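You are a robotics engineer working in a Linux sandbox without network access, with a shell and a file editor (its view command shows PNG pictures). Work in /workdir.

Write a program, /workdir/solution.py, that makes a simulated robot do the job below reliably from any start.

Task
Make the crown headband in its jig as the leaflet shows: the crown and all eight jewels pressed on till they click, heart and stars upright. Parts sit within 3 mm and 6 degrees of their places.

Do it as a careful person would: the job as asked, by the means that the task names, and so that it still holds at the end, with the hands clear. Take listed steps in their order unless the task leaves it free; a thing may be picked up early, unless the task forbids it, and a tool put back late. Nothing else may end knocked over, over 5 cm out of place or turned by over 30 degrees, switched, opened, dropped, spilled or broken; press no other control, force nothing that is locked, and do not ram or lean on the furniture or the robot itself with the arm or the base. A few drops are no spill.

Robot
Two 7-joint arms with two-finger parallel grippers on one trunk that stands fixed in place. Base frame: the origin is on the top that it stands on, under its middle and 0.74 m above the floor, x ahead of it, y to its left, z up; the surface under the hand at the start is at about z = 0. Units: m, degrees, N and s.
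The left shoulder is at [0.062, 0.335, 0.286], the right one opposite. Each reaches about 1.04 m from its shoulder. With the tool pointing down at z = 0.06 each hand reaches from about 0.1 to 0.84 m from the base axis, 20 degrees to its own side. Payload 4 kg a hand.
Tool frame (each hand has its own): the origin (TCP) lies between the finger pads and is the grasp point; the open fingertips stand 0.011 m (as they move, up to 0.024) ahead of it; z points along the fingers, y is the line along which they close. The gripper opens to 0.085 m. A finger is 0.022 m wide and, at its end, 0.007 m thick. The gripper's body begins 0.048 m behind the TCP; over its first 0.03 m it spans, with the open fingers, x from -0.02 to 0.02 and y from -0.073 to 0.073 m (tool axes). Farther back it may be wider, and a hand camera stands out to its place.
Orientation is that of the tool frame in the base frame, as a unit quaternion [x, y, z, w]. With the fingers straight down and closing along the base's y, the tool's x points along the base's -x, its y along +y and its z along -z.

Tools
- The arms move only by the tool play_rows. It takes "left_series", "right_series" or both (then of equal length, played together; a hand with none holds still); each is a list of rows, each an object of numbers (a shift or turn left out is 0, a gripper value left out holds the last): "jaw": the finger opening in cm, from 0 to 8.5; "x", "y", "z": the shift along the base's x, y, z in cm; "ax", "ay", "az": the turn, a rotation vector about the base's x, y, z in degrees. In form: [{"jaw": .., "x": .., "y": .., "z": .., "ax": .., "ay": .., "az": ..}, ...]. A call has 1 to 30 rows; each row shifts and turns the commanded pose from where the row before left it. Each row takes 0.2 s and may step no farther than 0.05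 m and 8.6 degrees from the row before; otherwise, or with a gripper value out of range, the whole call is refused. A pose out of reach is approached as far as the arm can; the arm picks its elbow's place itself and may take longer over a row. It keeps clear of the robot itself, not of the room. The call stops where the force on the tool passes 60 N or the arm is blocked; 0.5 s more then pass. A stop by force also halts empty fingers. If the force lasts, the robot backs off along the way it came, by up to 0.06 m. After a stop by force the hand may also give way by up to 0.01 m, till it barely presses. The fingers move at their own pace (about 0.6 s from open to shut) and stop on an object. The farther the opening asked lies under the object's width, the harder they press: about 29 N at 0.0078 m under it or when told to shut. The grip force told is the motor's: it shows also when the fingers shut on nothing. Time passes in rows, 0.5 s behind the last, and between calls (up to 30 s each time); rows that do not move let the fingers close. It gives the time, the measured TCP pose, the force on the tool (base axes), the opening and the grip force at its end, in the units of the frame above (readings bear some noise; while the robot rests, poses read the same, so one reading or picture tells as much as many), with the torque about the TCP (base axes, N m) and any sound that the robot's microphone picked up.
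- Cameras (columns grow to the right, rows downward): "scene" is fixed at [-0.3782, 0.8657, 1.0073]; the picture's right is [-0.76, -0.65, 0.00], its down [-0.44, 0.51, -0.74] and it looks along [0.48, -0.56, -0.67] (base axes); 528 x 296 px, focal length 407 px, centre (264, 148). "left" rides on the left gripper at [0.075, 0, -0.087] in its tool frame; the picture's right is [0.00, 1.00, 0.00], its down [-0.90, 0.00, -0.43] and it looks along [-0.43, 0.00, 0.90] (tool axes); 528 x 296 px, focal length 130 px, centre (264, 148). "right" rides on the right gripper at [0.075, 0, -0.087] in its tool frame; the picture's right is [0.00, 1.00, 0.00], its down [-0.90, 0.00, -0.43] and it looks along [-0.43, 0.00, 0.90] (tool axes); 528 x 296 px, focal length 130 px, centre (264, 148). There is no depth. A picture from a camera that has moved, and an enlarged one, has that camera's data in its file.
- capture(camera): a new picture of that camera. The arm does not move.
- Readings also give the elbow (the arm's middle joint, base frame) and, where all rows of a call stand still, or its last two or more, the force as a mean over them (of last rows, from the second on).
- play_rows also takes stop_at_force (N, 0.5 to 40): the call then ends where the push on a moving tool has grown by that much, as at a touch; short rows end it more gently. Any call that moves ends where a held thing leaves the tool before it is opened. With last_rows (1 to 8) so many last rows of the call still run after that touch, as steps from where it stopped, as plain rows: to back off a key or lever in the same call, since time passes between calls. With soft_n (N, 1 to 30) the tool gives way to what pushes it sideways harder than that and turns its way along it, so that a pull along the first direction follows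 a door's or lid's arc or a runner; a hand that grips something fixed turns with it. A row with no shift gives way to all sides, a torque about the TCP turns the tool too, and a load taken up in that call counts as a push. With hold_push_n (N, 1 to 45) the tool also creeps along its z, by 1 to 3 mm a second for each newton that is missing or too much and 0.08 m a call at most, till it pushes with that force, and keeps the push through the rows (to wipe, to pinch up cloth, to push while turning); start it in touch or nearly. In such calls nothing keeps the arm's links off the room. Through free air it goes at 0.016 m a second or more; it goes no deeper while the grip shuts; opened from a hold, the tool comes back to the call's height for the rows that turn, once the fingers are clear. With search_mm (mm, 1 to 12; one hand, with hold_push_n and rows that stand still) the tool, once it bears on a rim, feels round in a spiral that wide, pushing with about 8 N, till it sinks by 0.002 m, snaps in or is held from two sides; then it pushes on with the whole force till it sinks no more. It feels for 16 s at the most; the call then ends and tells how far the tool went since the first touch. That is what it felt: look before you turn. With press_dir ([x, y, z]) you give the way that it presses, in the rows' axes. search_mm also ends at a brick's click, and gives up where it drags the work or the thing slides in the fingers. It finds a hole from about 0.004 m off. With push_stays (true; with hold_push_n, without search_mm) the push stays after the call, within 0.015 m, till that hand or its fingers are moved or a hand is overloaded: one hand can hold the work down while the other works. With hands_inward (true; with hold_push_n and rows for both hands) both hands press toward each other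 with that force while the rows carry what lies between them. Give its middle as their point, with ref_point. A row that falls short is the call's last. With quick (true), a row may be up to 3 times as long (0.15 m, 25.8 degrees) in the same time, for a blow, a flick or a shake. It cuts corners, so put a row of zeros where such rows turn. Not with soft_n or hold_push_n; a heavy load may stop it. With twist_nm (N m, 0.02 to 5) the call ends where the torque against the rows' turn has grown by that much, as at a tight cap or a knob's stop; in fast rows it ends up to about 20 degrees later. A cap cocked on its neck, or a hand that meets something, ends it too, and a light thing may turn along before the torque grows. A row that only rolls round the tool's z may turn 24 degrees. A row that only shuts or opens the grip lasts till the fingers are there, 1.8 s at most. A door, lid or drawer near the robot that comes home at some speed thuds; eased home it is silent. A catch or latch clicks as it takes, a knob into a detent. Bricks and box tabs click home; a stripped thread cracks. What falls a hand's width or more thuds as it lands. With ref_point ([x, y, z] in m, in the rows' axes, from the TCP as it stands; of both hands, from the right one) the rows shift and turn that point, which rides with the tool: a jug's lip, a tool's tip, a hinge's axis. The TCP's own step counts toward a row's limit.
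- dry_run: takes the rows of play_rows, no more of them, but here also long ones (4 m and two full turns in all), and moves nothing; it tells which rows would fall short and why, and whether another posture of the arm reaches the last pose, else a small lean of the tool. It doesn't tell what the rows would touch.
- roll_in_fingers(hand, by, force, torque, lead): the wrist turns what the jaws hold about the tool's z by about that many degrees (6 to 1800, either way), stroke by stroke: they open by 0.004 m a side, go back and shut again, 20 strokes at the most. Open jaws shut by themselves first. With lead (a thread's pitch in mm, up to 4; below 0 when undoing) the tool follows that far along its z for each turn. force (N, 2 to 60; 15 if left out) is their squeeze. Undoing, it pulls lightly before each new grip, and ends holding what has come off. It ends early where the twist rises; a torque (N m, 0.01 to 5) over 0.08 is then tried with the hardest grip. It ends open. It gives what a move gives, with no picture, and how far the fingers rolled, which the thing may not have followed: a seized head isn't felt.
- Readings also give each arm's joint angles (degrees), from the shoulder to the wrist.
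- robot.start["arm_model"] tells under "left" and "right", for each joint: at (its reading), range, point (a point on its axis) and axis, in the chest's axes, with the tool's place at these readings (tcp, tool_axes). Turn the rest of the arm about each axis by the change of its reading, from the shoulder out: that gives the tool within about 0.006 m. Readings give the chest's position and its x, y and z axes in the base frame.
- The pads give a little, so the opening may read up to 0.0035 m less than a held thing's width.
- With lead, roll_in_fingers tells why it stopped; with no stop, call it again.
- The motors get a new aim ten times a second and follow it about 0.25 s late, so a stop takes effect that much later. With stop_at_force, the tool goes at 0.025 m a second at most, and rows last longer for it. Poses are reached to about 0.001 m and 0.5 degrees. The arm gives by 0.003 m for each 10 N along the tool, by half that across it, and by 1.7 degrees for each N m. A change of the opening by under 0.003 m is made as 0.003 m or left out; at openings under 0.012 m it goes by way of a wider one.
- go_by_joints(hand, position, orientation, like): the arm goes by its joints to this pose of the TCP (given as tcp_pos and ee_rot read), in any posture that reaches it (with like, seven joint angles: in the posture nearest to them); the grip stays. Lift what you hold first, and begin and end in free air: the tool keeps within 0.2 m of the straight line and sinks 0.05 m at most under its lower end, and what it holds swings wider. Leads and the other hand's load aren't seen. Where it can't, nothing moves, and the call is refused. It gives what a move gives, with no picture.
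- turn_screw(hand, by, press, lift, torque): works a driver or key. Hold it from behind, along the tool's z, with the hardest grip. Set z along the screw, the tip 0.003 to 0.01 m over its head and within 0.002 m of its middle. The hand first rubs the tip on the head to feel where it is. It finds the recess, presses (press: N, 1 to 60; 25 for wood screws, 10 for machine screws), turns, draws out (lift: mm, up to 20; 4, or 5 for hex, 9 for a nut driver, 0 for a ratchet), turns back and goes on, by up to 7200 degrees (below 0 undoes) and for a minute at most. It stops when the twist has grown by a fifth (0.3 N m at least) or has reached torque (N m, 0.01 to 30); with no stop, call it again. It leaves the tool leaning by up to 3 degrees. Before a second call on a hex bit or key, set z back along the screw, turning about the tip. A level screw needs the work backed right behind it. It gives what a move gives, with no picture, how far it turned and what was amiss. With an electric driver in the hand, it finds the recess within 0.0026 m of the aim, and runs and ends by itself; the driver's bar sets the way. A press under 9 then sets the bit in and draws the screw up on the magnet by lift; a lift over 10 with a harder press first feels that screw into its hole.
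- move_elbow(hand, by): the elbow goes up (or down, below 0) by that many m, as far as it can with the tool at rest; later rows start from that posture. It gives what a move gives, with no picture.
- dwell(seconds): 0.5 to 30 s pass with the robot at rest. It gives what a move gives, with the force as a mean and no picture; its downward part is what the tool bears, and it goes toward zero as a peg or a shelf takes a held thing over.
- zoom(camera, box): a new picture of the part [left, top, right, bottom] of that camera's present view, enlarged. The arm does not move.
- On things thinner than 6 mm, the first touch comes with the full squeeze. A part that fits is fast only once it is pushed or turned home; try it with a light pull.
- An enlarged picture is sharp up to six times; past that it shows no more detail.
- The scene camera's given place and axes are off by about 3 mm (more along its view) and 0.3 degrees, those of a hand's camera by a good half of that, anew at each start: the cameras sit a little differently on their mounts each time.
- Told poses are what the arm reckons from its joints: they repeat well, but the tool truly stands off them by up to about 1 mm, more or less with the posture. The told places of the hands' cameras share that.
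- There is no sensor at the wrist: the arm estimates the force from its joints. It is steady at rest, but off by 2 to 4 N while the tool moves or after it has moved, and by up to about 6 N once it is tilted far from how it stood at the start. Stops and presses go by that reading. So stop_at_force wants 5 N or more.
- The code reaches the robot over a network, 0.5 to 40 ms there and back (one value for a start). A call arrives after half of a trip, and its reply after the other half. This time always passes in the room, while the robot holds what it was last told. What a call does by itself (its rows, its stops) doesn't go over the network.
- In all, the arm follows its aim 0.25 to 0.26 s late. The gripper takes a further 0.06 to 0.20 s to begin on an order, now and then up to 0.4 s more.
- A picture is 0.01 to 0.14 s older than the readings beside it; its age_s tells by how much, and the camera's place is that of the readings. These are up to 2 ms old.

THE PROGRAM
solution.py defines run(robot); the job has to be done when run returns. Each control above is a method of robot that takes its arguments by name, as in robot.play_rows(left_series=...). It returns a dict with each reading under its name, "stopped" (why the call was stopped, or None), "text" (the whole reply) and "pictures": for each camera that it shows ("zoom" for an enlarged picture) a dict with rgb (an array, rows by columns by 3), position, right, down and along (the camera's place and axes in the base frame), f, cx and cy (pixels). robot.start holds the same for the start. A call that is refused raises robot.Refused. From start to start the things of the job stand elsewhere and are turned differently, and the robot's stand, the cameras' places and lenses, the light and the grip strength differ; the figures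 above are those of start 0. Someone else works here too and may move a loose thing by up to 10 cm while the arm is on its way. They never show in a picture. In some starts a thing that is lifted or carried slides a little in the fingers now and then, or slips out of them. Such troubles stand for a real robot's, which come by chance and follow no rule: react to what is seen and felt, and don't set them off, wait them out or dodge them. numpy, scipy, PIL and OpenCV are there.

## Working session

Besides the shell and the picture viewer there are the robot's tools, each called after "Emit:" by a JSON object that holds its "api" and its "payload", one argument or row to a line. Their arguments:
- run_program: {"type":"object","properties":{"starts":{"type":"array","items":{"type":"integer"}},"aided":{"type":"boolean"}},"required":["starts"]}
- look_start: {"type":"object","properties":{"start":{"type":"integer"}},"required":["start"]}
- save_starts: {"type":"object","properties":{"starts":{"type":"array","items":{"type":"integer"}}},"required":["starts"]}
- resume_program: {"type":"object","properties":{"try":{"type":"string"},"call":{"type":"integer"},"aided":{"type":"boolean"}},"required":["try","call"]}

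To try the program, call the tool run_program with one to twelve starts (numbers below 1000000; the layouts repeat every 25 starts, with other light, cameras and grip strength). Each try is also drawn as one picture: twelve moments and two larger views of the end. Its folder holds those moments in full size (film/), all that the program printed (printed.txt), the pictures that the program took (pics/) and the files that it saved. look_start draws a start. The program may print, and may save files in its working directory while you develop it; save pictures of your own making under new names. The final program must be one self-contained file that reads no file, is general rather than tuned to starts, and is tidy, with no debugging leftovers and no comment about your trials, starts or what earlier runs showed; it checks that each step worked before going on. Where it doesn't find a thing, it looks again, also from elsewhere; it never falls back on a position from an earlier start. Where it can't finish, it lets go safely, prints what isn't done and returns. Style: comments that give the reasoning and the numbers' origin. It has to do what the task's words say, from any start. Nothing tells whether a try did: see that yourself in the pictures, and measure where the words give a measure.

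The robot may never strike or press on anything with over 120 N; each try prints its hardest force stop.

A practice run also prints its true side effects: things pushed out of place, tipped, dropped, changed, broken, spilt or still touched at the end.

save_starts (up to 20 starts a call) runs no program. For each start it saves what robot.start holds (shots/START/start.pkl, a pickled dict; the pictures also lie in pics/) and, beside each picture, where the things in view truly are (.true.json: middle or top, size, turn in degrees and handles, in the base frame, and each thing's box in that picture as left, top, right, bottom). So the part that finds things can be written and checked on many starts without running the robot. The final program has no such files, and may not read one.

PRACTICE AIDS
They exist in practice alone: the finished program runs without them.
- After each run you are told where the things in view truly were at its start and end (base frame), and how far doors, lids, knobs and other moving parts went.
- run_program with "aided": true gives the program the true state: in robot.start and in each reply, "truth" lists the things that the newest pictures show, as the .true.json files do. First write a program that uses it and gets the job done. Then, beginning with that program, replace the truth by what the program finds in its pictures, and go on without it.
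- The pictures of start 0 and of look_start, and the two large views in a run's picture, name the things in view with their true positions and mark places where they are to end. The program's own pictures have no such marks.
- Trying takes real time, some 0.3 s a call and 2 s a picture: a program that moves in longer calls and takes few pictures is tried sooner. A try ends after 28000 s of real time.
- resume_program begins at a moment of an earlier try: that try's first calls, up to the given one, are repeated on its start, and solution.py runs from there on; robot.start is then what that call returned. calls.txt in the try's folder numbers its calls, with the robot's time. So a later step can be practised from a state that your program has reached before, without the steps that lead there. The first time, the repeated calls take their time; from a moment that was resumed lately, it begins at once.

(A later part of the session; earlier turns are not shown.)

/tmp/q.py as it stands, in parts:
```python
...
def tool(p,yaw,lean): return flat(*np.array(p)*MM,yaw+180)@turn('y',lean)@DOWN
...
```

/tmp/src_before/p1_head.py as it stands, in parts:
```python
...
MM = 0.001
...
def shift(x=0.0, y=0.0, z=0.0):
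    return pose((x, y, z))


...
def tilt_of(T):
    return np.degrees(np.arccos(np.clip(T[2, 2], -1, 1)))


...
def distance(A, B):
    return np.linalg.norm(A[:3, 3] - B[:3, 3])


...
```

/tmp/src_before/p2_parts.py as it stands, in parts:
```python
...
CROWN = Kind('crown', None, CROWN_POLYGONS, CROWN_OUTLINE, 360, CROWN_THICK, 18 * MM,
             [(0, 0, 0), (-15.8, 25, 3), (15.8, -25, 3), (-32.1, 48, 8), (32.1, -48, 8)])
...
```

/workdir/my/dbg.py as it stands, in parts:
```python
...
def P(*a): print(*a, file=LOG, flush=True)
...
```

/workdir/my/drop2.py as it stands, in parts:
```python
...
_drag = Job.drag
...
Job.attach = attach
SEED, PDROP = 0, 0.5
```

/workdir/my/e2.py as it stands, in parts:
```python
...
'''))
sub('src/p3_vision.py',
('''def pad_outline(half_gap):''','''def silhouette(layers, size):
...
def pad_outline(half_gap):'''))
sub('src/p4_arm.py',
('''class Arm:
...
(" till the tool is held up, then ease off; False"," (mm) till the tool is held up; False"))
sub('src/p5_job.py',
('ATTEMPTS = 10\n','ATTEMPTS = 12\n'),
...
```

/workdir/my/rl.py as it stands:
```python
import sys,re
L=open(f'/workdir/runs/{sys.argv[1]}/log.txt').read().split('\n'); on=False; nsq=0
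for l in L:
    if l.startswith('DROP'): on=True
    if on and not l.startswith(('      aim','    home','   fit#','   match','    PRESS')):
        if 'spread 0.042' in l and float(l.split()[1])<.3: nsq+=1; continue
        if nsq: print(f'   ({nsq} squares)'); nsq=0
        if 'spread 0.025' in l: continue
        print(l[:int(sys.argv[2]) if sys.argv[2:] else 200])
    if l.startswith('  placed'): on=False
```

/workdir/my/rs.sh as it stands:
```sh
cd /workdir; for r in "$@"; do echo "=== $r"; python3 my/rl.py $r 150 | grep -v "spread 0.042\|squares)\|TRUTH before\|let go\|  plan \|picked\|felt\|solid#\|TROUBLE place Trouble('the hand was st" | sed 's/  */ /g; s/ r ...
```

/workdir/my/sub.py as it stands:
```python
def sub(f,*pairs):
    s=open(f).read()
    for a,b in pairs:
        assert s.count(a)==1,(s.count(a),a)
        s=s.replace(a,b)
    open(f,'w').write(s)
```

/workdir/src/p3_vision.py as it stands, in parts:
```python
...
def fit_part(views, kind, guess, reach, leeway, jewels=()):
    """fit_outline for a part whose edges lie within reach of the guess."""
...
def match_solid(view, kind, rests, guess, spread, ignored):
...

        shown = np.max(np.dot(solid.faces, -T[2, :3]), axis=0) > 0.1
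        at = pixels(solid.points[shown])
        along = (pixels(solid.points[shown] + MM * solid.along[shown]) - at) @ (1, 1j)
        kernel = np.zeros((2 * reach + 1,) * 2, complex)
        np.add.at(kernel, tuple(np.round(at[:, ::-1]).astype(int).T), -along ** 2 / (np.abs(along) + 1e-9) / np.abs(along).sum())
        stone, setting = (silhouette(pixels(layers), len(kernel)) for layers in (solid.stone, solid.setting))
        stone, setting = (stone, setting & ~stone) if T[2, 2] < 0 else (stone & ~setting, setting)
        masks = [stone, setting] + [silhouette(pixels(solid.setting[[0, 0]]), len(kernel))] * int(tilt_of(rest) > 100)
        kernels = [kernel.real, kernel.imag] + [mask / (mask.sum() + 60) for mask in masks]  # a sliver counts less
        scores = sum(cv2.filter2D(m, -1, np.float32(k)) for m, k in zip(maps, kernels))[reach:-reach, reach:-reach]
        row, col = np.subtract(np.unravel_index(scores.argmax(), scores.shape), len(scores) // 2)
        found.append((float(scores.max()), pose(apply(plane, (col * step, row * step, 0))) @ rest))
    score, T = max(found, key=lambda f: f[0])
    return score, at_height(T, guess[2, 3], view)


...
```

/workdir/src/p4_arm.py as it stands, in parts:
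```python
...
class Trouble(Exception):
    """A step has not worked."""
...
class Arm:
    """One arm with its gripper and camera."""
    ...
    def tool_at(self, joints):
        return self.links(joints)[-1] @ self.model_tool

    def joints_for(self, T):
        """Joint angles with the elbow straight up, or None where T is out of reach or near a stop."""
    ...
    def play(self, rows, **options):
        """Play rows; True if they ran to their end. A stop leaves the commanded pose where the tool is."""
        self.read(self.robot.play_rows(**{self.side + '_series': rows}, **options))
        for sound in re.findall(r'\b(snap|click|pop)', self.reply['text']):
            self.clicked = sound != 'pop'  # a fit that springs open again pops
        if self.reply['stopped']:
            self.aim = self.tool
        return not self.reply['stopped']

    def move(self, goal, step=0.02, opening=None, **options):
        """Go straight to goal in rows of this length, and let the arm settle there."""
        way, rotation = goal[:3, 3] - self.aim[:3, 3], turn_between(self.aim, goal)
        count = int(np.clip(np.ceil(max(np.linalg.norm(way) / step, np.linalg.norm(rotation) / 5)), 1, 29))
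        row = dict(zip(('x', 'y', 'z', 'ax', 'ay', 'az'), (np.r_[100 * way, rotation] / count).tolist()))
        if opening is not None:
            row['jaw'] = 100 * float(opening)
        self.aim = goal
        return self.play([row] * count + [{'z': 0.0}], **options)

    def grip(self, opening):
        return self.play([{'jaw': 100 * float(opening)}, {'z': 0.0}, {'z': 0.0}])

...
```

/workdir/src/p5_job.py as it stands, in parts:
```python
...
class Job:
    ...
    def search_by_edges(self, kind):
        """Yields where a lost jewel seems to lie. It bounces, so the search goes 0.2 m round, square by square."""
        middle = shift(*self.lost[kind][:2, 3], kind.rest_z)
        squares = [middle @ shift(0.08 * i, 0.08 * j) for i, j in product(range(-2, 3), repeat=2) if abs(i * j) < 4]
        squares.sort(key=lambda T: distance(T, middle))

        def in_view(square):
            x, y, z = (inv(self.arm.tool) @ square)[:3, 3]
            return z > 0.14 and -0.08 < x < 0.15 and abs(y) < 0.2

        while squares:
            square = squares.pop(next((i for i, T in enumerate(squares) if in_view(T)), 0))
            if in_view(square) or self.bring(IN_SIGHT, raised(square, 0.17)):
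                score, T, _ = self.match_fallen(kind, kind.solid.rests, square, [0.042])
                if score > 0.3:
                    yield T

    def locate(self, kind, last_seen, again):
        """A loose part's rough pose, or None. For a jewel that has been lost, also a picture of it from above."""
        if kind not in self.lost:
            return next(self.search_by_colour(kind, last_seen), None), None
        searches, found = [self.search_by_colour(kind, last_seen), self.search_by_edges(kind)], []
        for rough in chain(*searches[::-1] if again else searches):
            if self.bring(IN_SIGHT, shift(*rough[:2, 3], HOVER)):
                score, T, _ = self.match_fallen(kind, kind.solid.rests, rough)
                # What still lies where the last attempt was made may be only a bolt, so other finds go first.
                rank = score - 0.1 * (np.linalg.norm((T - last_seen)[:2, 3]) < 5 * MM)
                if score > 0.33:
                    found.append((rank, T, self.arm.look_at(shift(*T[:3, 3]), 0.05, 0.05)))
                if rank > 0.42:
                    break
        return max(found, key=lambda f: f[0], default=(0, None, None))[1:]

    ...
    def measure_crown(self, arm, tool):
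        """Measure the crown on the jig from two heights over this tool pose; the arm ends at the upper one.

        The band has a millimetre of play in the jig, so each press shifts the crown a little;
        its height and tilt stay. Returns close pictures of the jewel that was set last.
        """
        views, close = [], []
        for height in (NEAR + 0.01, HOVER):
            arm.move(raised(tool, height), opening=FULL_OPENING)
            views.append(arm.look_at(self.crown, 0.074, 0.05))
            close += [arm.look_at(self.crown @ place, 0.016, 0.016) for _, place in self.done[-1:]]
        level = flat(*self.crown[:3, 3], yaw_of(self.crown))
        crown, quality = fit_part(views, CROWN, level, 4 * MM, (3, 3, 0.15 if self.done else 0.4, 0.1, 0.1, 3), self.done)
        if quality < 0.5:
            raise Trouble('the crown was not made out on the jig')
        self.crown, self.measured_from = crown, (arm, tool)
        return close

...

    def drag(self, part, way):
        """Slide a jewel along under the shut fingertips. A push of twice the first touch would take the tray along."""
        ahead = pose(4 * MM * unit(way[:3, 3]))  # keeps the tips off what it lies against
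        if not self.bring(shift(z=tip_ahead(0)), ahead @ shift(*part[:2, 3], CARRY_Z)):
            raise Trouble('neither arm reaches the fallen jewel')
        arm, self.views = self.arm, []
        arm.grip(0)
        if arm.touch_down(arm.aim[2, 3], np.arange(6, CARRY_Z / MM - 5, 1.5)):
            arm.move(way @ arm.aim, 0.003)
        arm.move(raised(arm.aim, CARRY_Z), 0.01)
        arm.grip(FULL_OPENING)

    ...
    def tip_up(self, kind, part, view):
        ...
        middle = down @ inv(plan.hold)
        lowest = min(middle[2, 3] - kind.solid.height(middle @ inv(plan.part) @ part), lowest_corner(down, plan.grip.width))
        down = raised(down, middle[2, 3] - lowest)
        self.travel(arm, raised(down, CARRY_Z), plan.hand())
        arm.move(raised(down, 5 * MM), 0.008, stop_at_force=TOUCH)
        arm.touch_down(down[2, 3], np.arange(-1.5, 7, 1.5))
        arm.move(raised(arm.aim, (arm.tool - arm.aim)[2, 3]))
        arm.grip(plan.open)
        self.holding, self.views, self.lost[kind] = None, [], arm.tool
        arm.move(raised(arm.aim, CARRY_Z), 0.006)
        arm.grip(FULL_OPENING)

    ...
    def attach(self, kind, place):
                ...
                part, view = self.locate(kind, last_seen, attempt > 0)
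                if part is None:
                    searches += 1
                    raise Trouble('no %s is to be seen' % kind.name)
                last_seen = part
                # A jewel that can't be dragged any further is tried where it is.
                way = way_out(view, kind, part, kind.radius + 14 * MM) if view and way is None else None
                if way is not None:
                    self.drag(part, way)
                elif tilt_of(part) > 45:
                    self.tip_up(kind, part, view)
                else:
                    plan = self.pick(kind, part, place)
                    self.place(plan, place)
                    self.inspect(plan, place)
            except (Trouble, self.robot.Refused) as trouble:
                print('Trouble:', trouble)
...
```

```bash
cd /workdir && python3 - <<'EOF'
import sys; sys.path.insert(0,'my')
from sub import sub
sub('src/p4_arm.py',
("""        self.aim = goal
        return self.play([{'z': 0.0}]) and np.linalg.norm(self.tool[:3, 3] - goal[:3, 3]) < 5 * MM
""","""        if self.reply['stopped']:
            self.aim = self.tool
            return False
        self.aim = goal
        return self.play([{'z': 0.0}]) and distance(self.tool, goal) < 5 * MM
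"""))
sub('src/p3_vision.py',("* int(tilt_of(rest) > 100)","* int(tilt_of(rest) > 170)"))
sub('src/p5_job.py',
("""        crown, quality = fit_part(views, CROWN, level, 4 * MM, (3, 3, 0.15 if self.done else 0.4, 0.1, 0.1, 3), self.done)
""","""        leeway = (3, 3, 0.15 if self.done else 0.4, 0.1, 0.1, 3)
        fits = [fit_part(views, CROWN, level, reach * MM, leeway, self.done) for reach in (4, 9)]
        crown, quality = max(fits, key=lambda fit: fit[1] + 0.05 * (fit is fits[0]))
"""),
("""        The band has a millimetre of play in the jig, so each press shifts the crown a little;
        its height and tilt stay.""","""        The band has play in the jig, so each press shifts the crown a little, and a push turns it by
        up to 5 degrees; its height and tilt stay."""),
("    def drag(self, part, way):","    def drag(self, kind, part, way):"),
("raise Trouble('neither arm reaches the fallen jewel')","raise Trouble('neither arm reaches the ' + kind.name)"),
("        arm, self.views = self.arm, []\n        arm.grip(0)","        arm, self.views, self.lost[kind] = self.arm, [], way @ part\n        arm.grip(0)"),
("self.drag(part, way)","self.drag(kind, part, way)"),
("self.holding, self.views, self.lost[kind] = None, [], arm.tool","self.holding, self.views, self.lost[kind] = None, [], middle"),
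("""        squares = [middle @ shift(0.08 * i, 0.08 * j)""","""        yield middle
        squares = [middle @ shift(0.08 * i, 0.08 * j)"""),
("""        searches, found = [""","""        self.measured_from = None  # whatever was done to the jewel may have shifted the crown too
        searches, found = ["""),
)
sub('my/drop2.py',("def drag(self, part, way):\n    try: return _drag(self, part, way)","def drag(self, *a):\n    try: return _drag(self, *a)"),
("SEED, PDROP = 0, 0.5","""_sw2 = Arm.swing_to
def swing_to(self, goal):
    try: return _sw2(self, goal)
    except self.robot.Refused:
        q0, q1 = self.joints.copy(), self.joints_for(goal); qs = np.linspace(q0, q1, 21); pts = np.array([self.tool_at(q)[:3, 3] for q in qs])
        P('  REFUSED', self.side, q0.round(), q1.round(), 'z', (pts[[0, -1], 2] * 1000).round(), 'sag', round((min(pts[0, 2], pts[-1, 2]) - pts[:, 2].min()) * 1000),
          'bulge', round(np.linalg.norm(pts - np.linspace(pts[0], pts[-1], 21), axis=1).max() * 1000), 'w', self.opening)
        res = []
        for X in [goal] + [self.tool_at(q) for q in qs[[5, 10, 15]]] + [goal]:
            try: res.append(None if self.joints_for(X) is None else _sw2(self, X))
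            except self.robot.Refused: res.append('R')
            if res == [True]: break
        P('  REFUSED again, quarters', res)
        if res[-1] is not True: raise
        return True
Arm.swing_to = swing_to
SEED, PDROP = 0, 0.5"""))
EOF
./build.sh my/drop2.py
```

```text
1805 solution.py
```

Emit:
{"api": "run_program", "payload": {
  "starts": [5,12,13,20],
  "aided": true
}}

```text
start 5: the program ran to its end; ended at 1192 s after 985 calls; force stops 0; side effects: none; picture: runs/032_start5/film.png
truly, at the start (base frame, m): gold crown middle [0.095, -0.177, 0.017], turned 137.0 degrees; red heart jewel middle [0.353, -0.561, 0.01], turned -16.0 degrees; blue star jewel middle [0.35, -0.489, 0.01], turned -27.0 degrees; blue star jewel middle [0.359, -0.63, 0.01], turned -61.0 degrees; green round jewel middle [0.283, -0.565, 0.01], turned -41.0 degrees; pink round jewel middle [0.391, -0.593, 0.01], turned -32.0 degrees; purple round jewel middle [0.387, -0.523, 0.01], turned -41.0 degrees; pink round jewel middle [0.321, -0.598, 0.01], turned -21.0 degrees; green round jewel middle [0.424, -0.556, 0.01], turned -41.0 degrees; leaflet middle [0.497, -0.171, 0.133], turned -43.0 degrees; jewel tray middle [0.354, -0.56, 0.005], turned -41.0 degrees; pink headband middle [0.246, -0.32, 0.016], turned -45.0 degrees
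truly, at the end (base frame, m): gold crown middle [0.302, -0.263, 0.023], turned -44.0 degrees; red heart jewel middle [0.295, -0.271, 0.033], turned -45.0 degrees; blue star jewel middle [0.267, -0.256, 0.033], turned 98.0 degrees; blue star jewel middle [0.31, -0.296, 0.033], turned 25.0 degrees; green round jewel middle [0.348, -0.302, 0.033], turned -8.0 degrees; pink round jewel middle [0.295, -0.225, 0.033], turned 29.0 degrees; purple round jewel middle [0.327, -0.238, 0.033], turned -80.0 degrees; pink round jewel middle [0.341, -0.27, 0.033], turned -44.0 degrees; green round jewel middle [0.262, -0.218, 0.033], turned 27.0 degrees; pink headband middle [0.247, -0.319, 0.016], turned -45.0 degrees; leaflet middle [0.497, -0.171, 0.133], turned -43.0 degrees; jewel tray middle [0.348, -0.558, 0.005], turned -42.0 degrees
Trouble: it found no way there; nothing moved
Trouble: the crown was not made out
Trouble: the hand was stopped on its way
Trouble: the hand was stopped on its way
Trouble: the hand was stopped on its way
Trouble: no clear way for the left arm
Trouble: no clear way for the left arm
Trouble: no clear way for the left arm
Trouble: no clear way for the left arm
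Trouble: no clear way for the left arm
Trouble: no clear way for the left arm
Trouble: no clear way for the left arm
Trouble: no clear way for the left arm
Trouble: no clear way for the left arm
Trouble: no clear way for the left arm
Trouble: no clear way for the left arm
Trouble: no clear way for the left arm
Trouble: no clear way for the left arm
Trouble: no clear way for the left arm
Trouble: no clear way for the left arm
Trouble: no clear way for the left arm
Trouble: no clear way for the left arm
Trouble: no clear way for the left arm
Trouble: no clear way for the left arm
Trouble: no clear way for the left arm
Trouble: no clear way for the left arm
Trouble: no clear way for the left arm
Trouble: no clear way for the left arm
Trouble: no clear way for the left arm
Trouble: no clear way for the left arm
Trouble: no clear way for the left arm
Trouble: no clear way for the left arm
Trouble: no clear way for the left arm
Trouble: no clear way for the left arm
Trouble: no clear way for the left arm
Trouble: no clear way for the left arm
Trouble: no clear way for the left arm
Trouble: no clear way for the left arm
Trouble: no clear way for the left arm
Trouble: no clear way for the left arm
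Trouble: no clear way for the left arm
Trouble: no clear way for the left arm
Trouble: no clear way for the left arm
Trouble: no clear way for the left arm
Trouble: no clear way for the left arm
Trouble: no clear way for the left arm
Trouble: no clear way for the left arm
Trouble: no clear way for the left arm
Trouble: no clear way for the left arm
Trouble: no clear way for the left arm
Trouble: no clear way for the left arm
Trouble: no clear way for the left arm
Trouble: no clear way for the left arm
Trouble: no clear way for the left arm
Trouble: no pink round jewel is to be seen
Trouble: the hand was stopped on its way
The crown and all eight jewels have clicked into their places.

start 12: the program ran to its end; ended at 2330 s after 1699 calls; force stops 0; side effects: none; picture: runs/032_start12/film.png
truly, at the start (base frame, m): gold crown middle [0.139, -0.175, 0.013], turned -141.0 degrees; red heart jewel middle [0.387, -0.5, 0.01], turned -41.0 degrees; blue star jewel middle [0.414, -0.432, 0.01], turned -52.0 degrees; blue star jewel middle [0.364, -0.565, 0.01], turned -86.0 degrees; green round jewel middle [0.322, -0.474, 0.01], turned -66.0 degrees; pink round jewel middle [0.409, -0.545, 0.01], turned -57.0 degrees; purple round jewel middle [0.433, -0.479, 0.01], turned -66.0 degrees; pink round jewel middle [0.342, -0.52, 0.01], turned -46.0 degrees; green round jewel middle [0.454, -0.524, 0.01], turned -66.0 degrees; leaflet middle [0.487, -0.059, 0.133], turned -37.0 degrees; jewel tray middle [0.388, -0.499, 0.005], turned -66.0 degrees
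truly, at the end (base frame, m): gold crown middle [0.301, -0.265, 0.023], turned -45.0 degrees; blue star jewel middle [0.219, -0.323, 0.024], turned -31.0 degrees; green round jewel middle [0.322, -0.474, 0.01], turned -66.0 degrees; pink round jewel middle [0.409, -0.545, 0.01], turned -57.0 degrees; purple round jewel middle [0.434, -0.478, 0.01], turned -66.0 degrees; pink round jewel middle [0.343, -0.52, 0.01], turned -46.0 degrees; green round jewel middle [0.454, -0.524, 0.01], turned -66.0 degrees; jewel tray middle [0.388, -0.499, 0.005], turned -66.0 degrees; leaflet middle [0.487, -0.059, 0.133], turned -37.0 degrees; pink headband middle [0.246, -0.32, 0.016], turned -45.0 degrees
Trouble: the hand was stopped on its way
Trouble: it found no way there; nothing moved
Trouble: the hand was stopped on its way
Trouble: the hand was stopped on its way
Trouble: it found no way there; nothing moved
Trouble: it found no way there; nothing moved
Trouble: the fingers did not close on the fallen blue star
Trouble: the fingers did not close on the fallen blue star
Trouble: it found no way there; nothing moved
Trouble: it found no way there; nothing moved
Trouble: no blue star is to be seen
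Trouble: no blue star is to be seen
Not done: blue star, purple round jewel, pink round jewel, pink round jewel, green round jewel, green round jewel

start 13: the program ran to its end; ended at 837 s after 761 calls; force stops 0; side effects: none; picture: runs/032_start13/film.png
truly, at the start (base frame, m): gold crown middle [0.146, -0.056, 0.007], turned 82.0 degrees; red heart jewel middle [0.393, -0.476, 0.01], turned -6.0 degrees; blue star jewel middle [0.376, -0.406, 0.01], turned -17.0 degrees; blue star jewel middle [0.411, -0.543, 0.01], turned -51.0 degrees; green round jewel middle [0.324, -0.492, 0.01], turned -31.0 degrees; pink round jewel middle [0.436, -0.501, 0.01], turned -22.0 degrees; purple round jewel middle [0.419, -0.433, 0.01], turned -31.0 degrees; pink round jewel middle [0.367, -0.518, 0.01], turned -11.0 degrees; green round jewel middle [0.461, -0.458, 0.01], turned -31.0 degrees; leaflet middle [0.48, -0.102, 0.133], turned -46.0 degrees; jewel tray middle [0.393, -0.475, 0.005], turned -31.0 degrees; pink headband middle [0.211, -0.284, 0.016], turned -45.0 degrees
truly, at the end (base frame, m): gold crown middle [0.269, -0.23, 0.023], turned -46.0 degrees; red heart jewel middle [0.261, -0.238, 0.033], turned -46.0 degrees; blue star jewel middle [0.234, -0.221, 0.033], turned 25.0 degrees; blue star jewel middle [0.275, -0.264, 0.033], turned 27.0 degrees; green round jewel middle [0.23, -0.184, 0.033], turned -118.0 degrees; pink round jewel middle [0.263, -0.192, 0.033], turned 27.0 degrees; purple round jewel middle [0.294, -0.206, 0.033], turned 25.0 degrees; pink round jewel middle [0.307, -0.238, 0.033], turned -11.0 degrees; green round jewel middle [0.313, -0.271, 0.033], turned -46.0 degrees; pink headband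 middle [0.211, -0.285, 0.016], turned -46.0 degrees; leaflet middle [0.48, -0.102, 0.133], turned -46.0 degrees; jewel tray middle [0.393, -0.475, 0.005], turned -31.0 degrees
Trouble: the hand was stopped on its way
Trouble: the hand was stopped on its way
Trouble: the hand was stopped on its way
The crown and all eight jewels have clicked into their places.

start 20: the program ran to its end; ended at 933 s after 486 calls; force stops 0; side effects: none; picture: runs/032_start20/film.png
truly, at the start (base frame, m): gold crown middle [0.136, -0.211, 0.01], turned 37.0 degrees; red heart jewel middle [0.437, -0.518, 0.01], turned -51.0 degrees; blue star jewel middle [0.475, -0.456, 0.01], turned -62.0 degrees; blue star jewel middle [0.403, -0.578, 0.01], turned -96.0 degrees; green round jewel middle [0.377, -0.481, 0.01], turned -76.0 degrees; pink round jewel middle [0.45, -0.565, 0.01], turned -67.0 degrees; purple round jewel middle [0.486, -0.505, 0.01], turned -76.0 degrees; pink round jewel middle [0.389, -0.529, 0.01], turned -56.0 degrees; green round jewel middle [0.499, -0.553, 0.01], turned -76.0 degrees; leaflet middle [0.426, -0.1, 0.133], turned -57.0 degrees; jewel tray middle [0.438, -0.517, 0.005], turned -76.0 degrees; pink headband middle [0.246, -0.32, 0.016], turned -45.0 degrees
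truly, at the end (base frame, m): gold crown middle [0.3, -0.264, 0.023], turned -44.0 degrees; red heart jewel middle [0.412, -0.473, 0.01], turned -107.0 degrees; blue star jewel middle [0.476, -0.454, 0.01], turned -62.0 degrees; blue star jewel middle [0.403, -0.576, 0.01], turned -96.0 degrees; green round jewel middle [0.359, -0.48, 0.01], turned -96.0 degrees; pink round jewel middle [0.451, -0.564, 0.01], turned -67.0 degrees; purple round jewel middle [0.487, -0.503, 0.01], turned -76.0 degrees; pink round jewel middle [0.39, -0.527, 0.01], turned -56.0 degrees; green round jewel middle [0.499, -0.552, 0.01], turned -76.0 degrees; jewel tray middle [0.439, -0.515, 0.005], turned -76.0 degrees; leaflet middle [0.426, -0.1, 0.133], turned -57.0 degrees; pink headband middle [0.245, -0.321, 0.016], turned -45.0 degrees
Trouble: the hand was stopped on its way
Trouble: it found no way there; nothing moved
Trouble: no red heart is to be seen
Trouble: no red heart is to be seen
Not done: red heart, blue star, blue star, purple round jewel, pink round jewel, pink round jewel, green round jewel, green round jewel
```

```bash
cd /workdir && grep -h REFUSED runs/032_start*/log.txt | sed 's/  */ /g'
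```

```text
 REFUSED left [ 77. 55. 0. 87. -5. -19. 4.] [ 66. 45. 0. 84. -36. 33. -113.] z [120. 120.] sag 25 bulge 46 w 0.0221
 REFUSED again, quarters ['R', None, None, np.True_, np.True_]
 REFUSED left [ 66. 45. 0. 83. -36. 33. -113.] [ 77. 59. 0. 86. -4. -24. 3.] z [120. 78.] sag 8 bulge 51 w 0.0221
 REFUSED again, quarters ['R', np.True_, None, None, np.True_]
 REFUSED left [ 57. 68. 2. 33. -32. 73. 82.] [ 70. 64. 0. 40. 16. 49. 147.] z [120. 120.] sag 27 bulge 32 w 0.0218
 REFUSED again, quarters ['R', np.True_, np.True_, np.True_, np.True_]
 REFUSED left [ 70. 64. 2. 40. 14. 49. 148.] [ 57. 68. 0. 33. -30. 73. 81.] z [120. 120.] sag 26 bulge 31 w 0.0218
 REFUSED again, quarters ['R', np.True_, np.True_, np.True_, np.True_]
 REFUSED left [ 56. 67. 1. 34. -32. 73. -98.] [ 70. 64. 0. 40. 16. 49. -33.] z [121. 120.] sag 27 bulge 32 w 0.0218
 REFUSED again, quarters ['R', np.True_, np.True_, np.True_, np.True_]
 REFUSED left [ 70. 64. 2. 40. 14. 49. -31.] [ 56. 67. 0. 34. -30. 72. -98.] z [121. 120.] sag 26 bulge 31 w 0.0218
 REFUSED again, quarters ['R', np.True_, np.True_, np.True_, np.True_]
 REFUSED left [ 58. 61. 0. 53. -31. 50. -112.] [ 63. 65. 0. 46. -10. 40. 18.] z [92. 85.] sag 3 bulge 7 w 0.0218
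 REFUSED again, quarters ['R', np.True_, np.True_, np.True_, np.True_]
 REFUSED left [62. 65. -2. 46. -6. 40. 16.] [ 58. 62. 0. 54. -31. 49. -111.] z [85. 83.] sag 5 bulge 8 w 0.0218
 REFUSED again, quarters ['R', np.True_, np.True_, np.True_, np.True_]
 REFUSED left [ 62. 54. -0. 67. -35. 57. -86.] [ 72. 66. 0. 67. -47. -14. 39.] z [110. 82.] sag 11 bulge 43 w 0.0207
 REFUSED again, quarters ['R', np.True_, np.True_, None, np.True_]
 REFUSED left [ 75. 62. 6. 67. -52. -10. 41.] [ 62. 53. 0. 66. -35. 58. -86.] z [121. 120.] sag 22 bulge 43 w 0.0207
 REFUSED again, quarters ['R', None, np.True_, np.True_, np.True_]
 REFUSED left [ 74. 61. 8. 69. -50. -10. 37.] [ 61. 54. 0. 64. -34. 58. -88.] z [121. 120.] sag 25 bulge 43 w 0.0218
 REFUSED again, quarters ['R', None, np.True_, np.True_, np.True_]
 REFUSED left [ 61. 54. 0. 64. -35. 58. -88.] [ 71. 65. 0. 69. -47. -16. 39.] z [120. 83.] sag 7 bulge 45 w 0.0218
 REFUSED again, quarters ['R', np.True_, np.True_, None, np.True_]
 REFUSED left [ 83. 40. -2. 86. 2. 55. 119.] [ 79. 58. 0. 50. -4. 94. 110.] z [119. 124.] sag 1 bulge 7 w 0.0853
 REFUSED again, quarters ['R', np.True_, np.True_, 'R', 'R']
```

```bash
cd /workdir && bash my/rs.sh 032_start20 | head -30; bash my/rs.sh 032_start12 | cut -c1-150; grep -n "solid" runs/032_start20/log.txt | awk '$3>0.29' | cut -c1-90 | head -40
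```

```text
=== 032_start20
DROP at [ 421.9 -490.3 82.5] yaw -51.5 tilt 28.3 [((0.388, -0.489, 0.01), 180)]
== red heart t=132.9 [ 385.7 -488.9 12.3] TILT 180
 way#24 room 26 [26. 15.]
 touch True tips 15.3 F 4.5
 dragged t=173.9
 TRUTH after drag [((0.412, -0.474, 0.01), 180)]
== red heart t=175.8 [ 410. -474.3 12.3] TILT 180
 tipping left w 21.6 take [ 401.5 -464.7 27.3] yaw -57.0 tilt 58.0 down [ 249.8 -319.3 30.3] yaw 45.0 tilt 30.0
 touch True tips 4.6 F 2.4
 REFUSED left [ 74. 61. 8. 69. -50. -10. 37.] [ 61. 54. 0. 64. -34. 58. -88.] z [121. 120.] sag 25 bulge 43 w 0.0218
 REFUSED again, quarters ['R', None, np.True_, np.True_, np.True_]
 TROUBLE tip_up Refused('it found no way there; nothing moved') t=227.7
 TRUTH after [((0.236, -0.329, 0.105), 92)]
 REFUSED left [ 61. 54. 0. 64. -35. 58. -88.] [ 71. 65. 0. 69. -47. -16. 39.] z [120. 83.] sag 7 bulge 45 w 0.0218
 REFUSED again, quarters ['R', np.True_, np.True_, None, np.True_]
== red heart t=453.9 None 
== red heart t=691.8 [ 119.6 -203.6 12.3] TILT 0
 way#103 room 26 [ -0. -30.]
 touch True tips 8.4 F 3.4
 dragged t=743.8
 TRUTH after drag [((0.412, -0.473, 0.01), 180)]
 !! travel 747.8 ['left hand out of reach, approached as far as the arm can: row 1 (row 1: the arm would meet the other arm; short by 0.016 m and 0.
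== red heart t=929.8 None 

=== 032_start12
DROP at [ 387.2 -491.3 83.3] yaw -40.6 tilt 28.4 [((0.272, -0.436, 0.006), 180)]
== red heart t=170.5 [ 271.5 -436.9 12.3] TILT 180
 way#35 room 26 [-15. -26.]
 touch True tips 11.8 F 5.7
 dragged t=215.0
 TRUTH after drag [((0.257, -0.461, 0.006), 180)]
== red heart t=218.6 [ 256.4 -462. 12.3] TILT 180
 tipping left w 21.6 take [ 251.3 -450.3 27.3] yaw -75.0 tilt 58.0 down [ 243.5 -314.1 31.2] yaw 75.0 tilt 30.0
 touch True tips -0.0 F 5.6
 REFUSED left [ 77. 55. 0. 87. -5. -19. 4.] [ 66. 45. 0. 84. -36. 33. -113.] z [120. 120.] sag 25 bulge 46 w 0.0221
 REFUSED again, quarters ['R', None, None, np.True_, np.True_]
 TROUBLE tip_up Refused('it found no way there; nothing moved') t=275.3
 TRUTH after [((0.237, -0.329, 0.107), 92)]
 REFUSED left [ 66. 45. 0. 83. -36. 33. -113.] [ 77. 59. 0. 86. -4. -24. 3.] z [120. 78.] sag 8 bulge 51 w 0.0221
 REFUSED again, quarters ['R', np.True_, None, None, np.True_]
== red heart t=551.4 [ 256.1 -461.3 12.3] TILT 180
 way#81 room 26 [-14. -14.]
 touch True tips 11.8 F 6.5
 dragged t=591.9
 TRUTH after drag [((0.244, -0.474, 0.006), 180)]
== red heart t=594.6 [ 243.2 -475.1 12.3] TILT 180
 tipping right w 21.6 take [ 244.4 -486.8 31.5] yaw -75.0 tilt 30.0 down [ 385.8 -514.3 20.2] yaw 75.0 tilt 45.0
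 touch True tips 0.0 F 4.7
 touch True tips 5.3 F 4.0
 tipped part [ 243.8 -474.2 7.9] yaw 105.0 tilt 0.0 held 22.1 t=655.9
 TRUTH after [((0.389, -0.502, 0.012), 90)]
== red heart t=661.5 [ 390.7 -504.3 12.3] TILT 90
 way#94 room 26 None
 tipping right w 23.5 take [ 391.5 -500. 29.9] yaw -100.0 tilt 30.0 down [ 391.4 -486.2 16.5] yaw 75.0 tilt 30.0
 touch True tips 3.9 F 8.2
 touch True tips 4.0 F 9.0
 tipped part [ 390.1 -503.5 13.3] yaw 80.0 tilt 0.0 held 23.1 t=730.4
 TRUTH after [((0.392, -0.492, 0.01), 0)]
== red heart t=734.2 [ 390.9 -491.6 12.3] TILT 0
 way#103 room 26 None
 touch True tips 4.1 F 6.2
 placed t=791.3
DROP at [ 313.4 -316.6 88.8] yaw -87.2 tilt 30.8 [((0.32, -0.307, 0.033), 0), ((0.364, -0.565, 0.01), 0)]
== blue star t=826.2 [ 318.9 -308.7 36. ] TILT 0
 way#130 room 24 None
 touch True tips 27.5 F 2.6
 placed t=872.7
DROP at [ 343.7 -437.7 80.8] yaw -85.7 tilt 25.1 [((0.268, -0.256, 0.033), 0), ((0.336, -0.366, 0.01), 90)]
== blue star t=937.8 [ 333.8 -366.6 12.3] TILT 90
 way#172 room 24 [ 22. -13.]
 touch True tips 20.5 F 2.4
 dragged t=969.6
 TRUTH after drag [((0.268, -0.256, 0.033), 0), ((0.346, -0.374, 0.008), 90)]
== blue star t=971.6 [ 344.4 -375.2 12.3] TILT 90
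 tipping left w 21.5 take [ 347.2 -371.8 30.2] yaw -130.0 tilt 30.0 down [ 404. -422. 16.9] yaw 135.0 tilt 30.0
 touch True tips 5.1 F 4.1
 REFUSED left [ 57. 68. 2. 33. -32. 73. 82.] [ 70. 64. 0. 40. 16. 49. 147.] z [120. 120.] sag 27 bulge 32 w 0.0218
 REFUSED again, quarters ['R', np.True_, np.True_, np.True_, np.True_]
 TROUBLE tip_up Refused('it found no way there; nothing moved') t=1010.2
 TRUTH after [((0.268, -0.256, 0.033), 0), ((0.417, -0.436, 0.106), 30)]
 REFUSED left [ 70. 64. 2. 40. 14. 49. 148.] [ 57. 68. 0. 33. -30. 73. 81.] z [120. 120.] sag 26 bulge 31 w 0.0218
 REFUSED again, quarters ['R', np.True_, np.True_, np.True_, np.True_]
== blue star t=1130.6 [ 344. -374.9 12.3] TILT 90
 way#210 room 24 [ 9. -5.]
 touch True tips 20.5 F 2.6
 dragged t=1163.6
 TRUTH after drag [((0.268, -0.256, 0.033), 0), ((0.343, -0.373, 0.008), 90)]
== blue star t=1257.7 [ 341.4 -374. 12.3] TILT 90
 tipping left w 21.5 take [ 344.2 -370.7 30.2] yaw 50.0 tilt 30.0 down [ 404. -422. 16.9] yaw -45.0 tilt 30.0
 touch True tips 5.3 F 2.9
 REFUSED left [ 56. 67. 1. 34. -32. 73. -98.] [ 70. 64. 0. 40. 16. 49. -33.] z [121. 120.] sag 27 bulge 32 w 0.0218
 REFUSED again, quarters ['R', np.True_, np.True_, np.True_, np.True_]
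 TROUBLE tip_up Refused('it found no way there; nothing moved') t=1300.6
 TRUTH after [((0.268, -0.256, 0.033), 0), ((0.414, -0.433, 0.102), 30)]
 REFUSED left [ 70. 64. 2. 40. 14. 49. -31.] [ 56. 67. 0. 34. -30. 72. -98.] z [121. 120.] sag 26 bulge 31 w 0.0218
 REFUSED again, quarters ['R', np.True_, np.True_, np.True_, np.True_]
== blue star t=1432.1 [ 342.3 -375.7 12.3] TILT 90
 way#277 room 24 [ 9. -5.]
 touch True tips 20.4 F 5.0
 dragged t=1464.8
 TRUTH after drag [((0.268, -0.256, 0.033), 0), ((0.342, -0.374, 0.008), 90)]
== blue star t=1559.4 [ 340.5 -374.8 12.3] TILT 90
 tipping right w 21.5 take [ 343.7 -371. 27.9] yaw 50.0 tilt 0.0 down [ 413.4 -438.9 18.7] yaw 90.0 tilt 45.0
 touch True tips 11.6 F 8.3
 TROUBLE tip_up Trouble('the fingers did not close on the fallen blue star') t=1582.9
 TRUTH after [((0.268, -0.256, 0.033), 0), ((0.343, -0.374, 0.008), 90)]
== blue star t=1676.8 [ 340.9 -374.5 12.3] TILT 90
 way#340 room 24 [13. -8.]
 touch True tips 20.2 F 8.9
 dragged t=1711.2
 TRUTH after drag [((0.268, -0.256, 0.033), 0), ((0.336, -0.371, 0.008), 90)]
== blue star t=1713.0 [ 336. -372.8 12.3] TILT 90
 tipping left w 21.5 take [ 339. -364.6 28.7] yaw -110.0 tilt 45.0 down [ 231. -320.7 33.7] yaw 135.0 tilt 15.0
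 touch True tips 12.2 F 5.5
 TROUBLE tip_up Trouble('the fingers did not close on the fallen blue star') t=1742.5
 TRUTH after [((0.268, -0.256, 0.033), 0), ((0.336, -0.371, 0.008), 90)]
== blue star t=1852.8 [ 335.7 -372.9 12.3] TILT 90
 way#378 room 24 [ 17. -10.]
 touch True tips 20.4 F 3.2
 dragged t=1886.5
 TRUTH after drag [((0.268, -0.256, 0.033), 0), ((0.348, -0.376, 0.01), 90)]
== blue star t=1888.3 [ 348.2 -377.9 12.3] TILT 90
 tipping left w 21.5 take [ 349.7 -373.7 30.2] yaw 70.0 tilt 30.0 down [ 410. -418.5 16.9] yaw -75.0 tilt 30.0
 touch True tips 0.2 F 3.1
 REFUSED left [ 58. 61. 0. 53. -31. 50. -112.] [ 63. 65. 0. 46. -10. 40. 18.] z [92. 85.] sag 3 bulge 7 w 0.0218
 REFUSED again, quarters ['R', np.True_, np.True_, np.True_, np.True_]
 TROUBLE tip_up Refused('it found no way there; nothing moved') t=1937.7
 TRUTH after [((0.268, -0.256, 0.033), 0), ((0.414, -0.431, 0.075), 30)]
 REFUSED left [62. 65. -2. 46. -6. 40. 16.] [ 58. 62. 0. 54. -31. 49. -111.] z [85. 83.] sag 5 bulge 8 w 0.0218
 REFUSED again, quarters ['R', np.True_, np.True_, np.True_, np.True_]
== blue star t=1979.9 [ 348.1 -377.6 12.3] TILT 90
 way#397 room 24 None
 tipping right w 21.5 take [ 349.8 -372.9 27.9] yaw -110.0 tilt 0.0 down [ 241.3 -328.6 34. ] yaw -15.0 tilt 30.0
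 touch True tips 5.5 F 4.2
 touch True tips 20.5 F 5.6
 tipped part [ 347.5 -379.4 14.7] yaw 70.0 tilt 0.0 held 21.8 t=2025.5
 TRUTH after [((0.209, -0.322, 0.024), 180), ((0.268, -0.256, 0.033), 0)]
== blue star t=2039.7 [ 210.1 -320.6 24. ] TILT 180
 way#411 room 24 [10. -0.]
 touch True tips 30.0 F 4.7
 dragged t=2065.8
 TRUTH after drag [((0.219, -0.322, 0.024), 180), ((0.268, -0.256, 0.033), 0)]
== blue star t=2068.8 [ 219.3 -320.7 24. ] TILT 180
 tipping left w 20.4 take [ 228.7 -313.6 43.3] yaw 42.0 tilt 30.0 down [ 377.7 -483. 16.3] yaw -60.0 tilt 58.0
 touch True tips 18.1 F 5.7
 REFUSED left [ 62. 54. -0. 67. -35. 57. -86.] [ 72. 66. 0. 67. -47. -14. 39.] z [110. 82.] sag 11 bulge 43 w 0.0207
 REFUSED again, quarters ['R', np.True_, np.True_, None, np.True_]
 TROUBLE tip_up Refused('it found no way there; nothing moved') t=2107.6
 TRUTH after [((0.268, -0.256, 0.033), 0), ((0.388, -0.5, 0.068), 92), ((0.389, -0.5, 0.068), 92)]
 REFUSED left [ 75. 62. 6. 67. -52. -10. 41.] [ 62. 53. 0. 66. -35. 58. -86.] z [121. 120.] sag 22 bulge 43 w 0.0207
 REFUSED again, quarters ['R', None, np.True_, np.True_, np.True_]
== blue star t=2231.8 None 
== blue star t=2327.2 None 

53:   solid#21 0.64 [ 385.7 -488.9   12.3] tilt 180 spread 0.007
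54:   solid#22 0.47 [ 389.9 -490.4   24. ] tilt 180 spread 0.007
55:   solid#23 0.30 [ 393.1 -490.3   36. ] tilt 180 spread 0.007
61:   solid#25 0.82 [ 409.8 -474.7   12.3] tilt 180 spread 0.025
62:   solid#26 0.83 [ 410.  -474.3   12.3] tilt 180 spread 0.007
63:   solid#27 0.61 [ 411.6 -475.3   24. ] tilt 180 spread 0.007
64:   solid#28 0.50 [ 413.1 -478.    36. ] tilt 180 spread 0.007
68:   solid#29 0.66 [ 410.7 -473.9   12.3] tilt 180 spread 0.025
69:   solid#30 0.69 [ 410.7 -473.9   12.3] tilt 180 spread 0.007
70:   solid#31 0.51 [ 409.  -471.3   24. ] tilt 180 spread 0.007
71:   solid#32 0.34 [ 405.9 -468.    36. ] tilt 180 spread 0.007
84:   solid#37 0.35 [ 303.3 -309.7   12.3] tilt 90 spread 0.042
85:   solid#38 0.35 [ 309.1 -314.9   12.3] tilt 90 spread 0.025
120:   solid#71 0.30 [ 155.7 -277.    12.3] tilt 180 spread 0.042
121:   solid#72 0.30 [ 155.3 -278.6   12.3] tilt 180 spread 0.025
122:   solid#73 0.30 [ 155.7 -278.6   12.3] tilt 180 spread 0.007
123:   solid#74 0.30 [ 154.3 -280.5   24. ] tilt 180 spread 0.007
124:   solid#75 0.30 [ 153.4 -282.6   36. ] tilt 180 spread 0.007
142:   solid#93 0.31 [ 124.8 -199.5   12.3] tilt 0 spread 0.042
143:   solid#94 0.32 [ 120.  -203.2   12.3] tilt 0 spread 0.025
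144:   solid#95 0.36 [ 119.6 -203.6   12.3] tilt 0 spread 0.007
145:   solid#96 0.34 [ 123.2 -201.3   24. ] tilt 0 spread 0.007
```

```bash
cd /workdir && bash my/rs.sh 032_start5 | cut -c1-220 | tail -42; sed -n 1,22p runs/032_start5/log.txt | cut -c1-170; grep -n "other arm\|out of reach" runs/03[02]*/log.txt | cut -c1-260
```

```text
 tipping right w 15.4 take [ 374.2 -521. 32.2] yaw 80.0 tilt 30.0 down [ 348.4 -504. 17.1] yaw -90.0 tilt 30.0
 touch True tips 3.8 F 4.6
 touch True tips 3.9 F 2.1
 tipped part [ 375.2 -517.2 11.1] yaw -100.0 tilt 0.0 held 15.6 t=592.0
 TRUTH after [((0.349, -0.499, 0.01), 0)]
== purple t=595.2 [ 348.7 -499.7 12.3] TILT 0
 way#140 room 21 None
 touch True tips 3.6 F 7.0
 placed t=637.5
DROP at [ 341.3 -317.8 85.1] yaw -75.6 tilt 24.9 [((0.37, -0.369, 0.006), 180)]
== pink t=722.9 [ 369.3 -369.9 12.3] TILT 180
 way#186 room 21 None
 tipping left w 14.6 take [ 358. -366.3 31.7] yaw 162.0 tilt 30.0 down [ 318.7 -575.4 16.2] yaw -90.0 tilt 58.0
 touch True tips -0.9 F 4.2
 touch True tips 3.1 F 3.4
 tipped part [ 369.5 -368.7 6.9] yaw -18.0 tilt 0.0 held 14.9 t=782.2
 TRUTH after [((0.295, -0.225, 0.033), 0), ((0.318, -0.594, 0.011), 90)]
== pink t=881.8 None 
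== pink t=890.5 [ 318.5 -591.8 12.3] TILT 90
 way#207 room 21 None
 tipping right w 15.4 take [ 318.5 -595.8 32.2] yaw -90.0 tilt 30.0 down [ 385.4 -603.8 17. ] yaw 75.0 tilt 30.0
 touch True tips 3.6 F 5.6
 touch True tips 3.7 F 3.1
 tipped part [ 318.5 -591.5 10.9] yaw 90.0 tilt 0.0 held 15.6 t=941.2
 TRUTH after [((0.386, -0.603, 0.01), 0)]
== pink t=944.0 [ 386.1 -602.7 12.3] TILT 0
 way#216 room 21 [-3. 10.]
 touch True tips 15.4 F 5.4
 dragged t=979.5
 TRUTH after drag [((0.383, -0.593, 0.01), 0)]
== pink t=981.3 [ 383.1 -592.6 12.3] TILT 0
 touch True tips 3.7 F 7.1
 placed t=1021.0
DROP at [ 305. -507.2 85.5] yaw 13.3 tilt 25.1 [((0.298, -0.591, 0.01), 0)]
== green t=1106.4 [ 297.6 -590.9 12.3] TILT 0
 way#265 room 21 [10. 3.]
 touch True tips 15.4 F 4.2
 dragged t=1142.1
 TRUTH after drag [((0.307, -0.588, 0.01), 0)]
== green t=1144.1 [ 306.9 -588.1 12.3] TILT 0
 touch True tips 3.6 F 5.2
 placed t=1186.2
survey leaflet [ 437.3 -241.2    0. ] yaw -42.0 tilt 0.0 tab [ 291. -276.   20.] yaw -48.0 tilt 0.0 mounts ['[ 1.15  1.43 -1.64] [-0.03 -0.06  0.09]', '[ 0.65 -0.35  0.91
== crown t=8.6 [  95. -176.   18.] yaw 140.0 tilt 0.0 
  plan left across 2 tool [ 114.8 -193.    29.5] yaw 155.8 tilt 0.0 spin 0 gap [22, 56]
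  tab [ 286.6 -277.6   19. ] yaw -44.9 tilt 0.0
   match 0.80 [  95. -176.   18.] yaw 132.0 tilt 0.0
   fit#0 sight crown n=1 q=0.79 d=[-1.26  0.87  1.79] [-18.83  -5.72   3.8 ] | [  95.2 -177.5   19.8] yaw 136.7 tilt 19.7
   fit#1 sight crown n=1 q=0.79 d=[-1.13  1.04  1.79] [-19.19  -4.4   -4.12] | [  95.2 -177.5   19.8] yaw 136.7 tilt 19.7
  plan left across 4 tool [ 138.4 -207.6   34.4] yaw 172.8 tilt 22.2 spin 0 gap [17, 45]
  REFUSED left [ 83.  40.  -2.  86.   2.  55. 119.] [ 79.  58.   0.  50.  -4.  94. 110.] z [119. 124.] sag 1 bulge 7 w 0.0853
  REFUSED again, quarters ['R', np.True_, np.True_, 'R', 'R']
 TROUBLE pick Refused('it found no way there; nothing moved') t=54.1
  let go
== crown t=56.3 [  94.6 -177.6   18. ] yaw 130.0 tilt 0.0 
  plan left across 2 tool [ 111.1 -197.8   29.5] yaw 145.8 tilt 0.0 spin 0 gap [18, 56]
   match 0.80 [  96.6 -175.6   18. ] yaw 132.0 tilt 0.0
   fit#2 sight crown n=1 q=0.86 d=[-0.34  2.13  2.24] [-18.85  -5.99   3.78] | [  95.2 -177.3   20.2] yaw 136.7 tilt 19.8
   fit#3 sight crown n=1 q=0.87 d=[-0.18 -0.7   2.23] [-18.74  -6.32   5.76] | [  95.2 -177.3   20.2] yaw 136.7 tilt 19.8
  plan left across 4 tool [ 138.5 -207.4   34.6] yaw -7.1 tilt 22.4 spin 0 gap [20, 45]
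  tab [ 287.7 -277.8   19.3] yaw -45.0 tilt 0.1
   match 0.43 [  97.2 -175.5   21.2] yaw 137.9 tilt 19.8
   fit#4 sight crown n=1 q=0.33 d=[ 2.62  6.06 -0.67] [0.03 0.22 2.96] | [  91.4 -177.7   18.8] yaw 140.7 tilt 19.7
   fit#5 sight crown n=1 q=0.33 d=[ 2.4   3.3  -0.68] [0.02 0.22 4.26] | [  91.4 -177.7   18.8] yaw 140.7 tilt 19.7
runs/032_start20/log.txt:157:   !! travel 747.8 ['left hand out of reach, approached as far as the arm can: row 1 (row 1: the arm would meet the other arm; short by 0.016 m and 0.0 degrees)']
```

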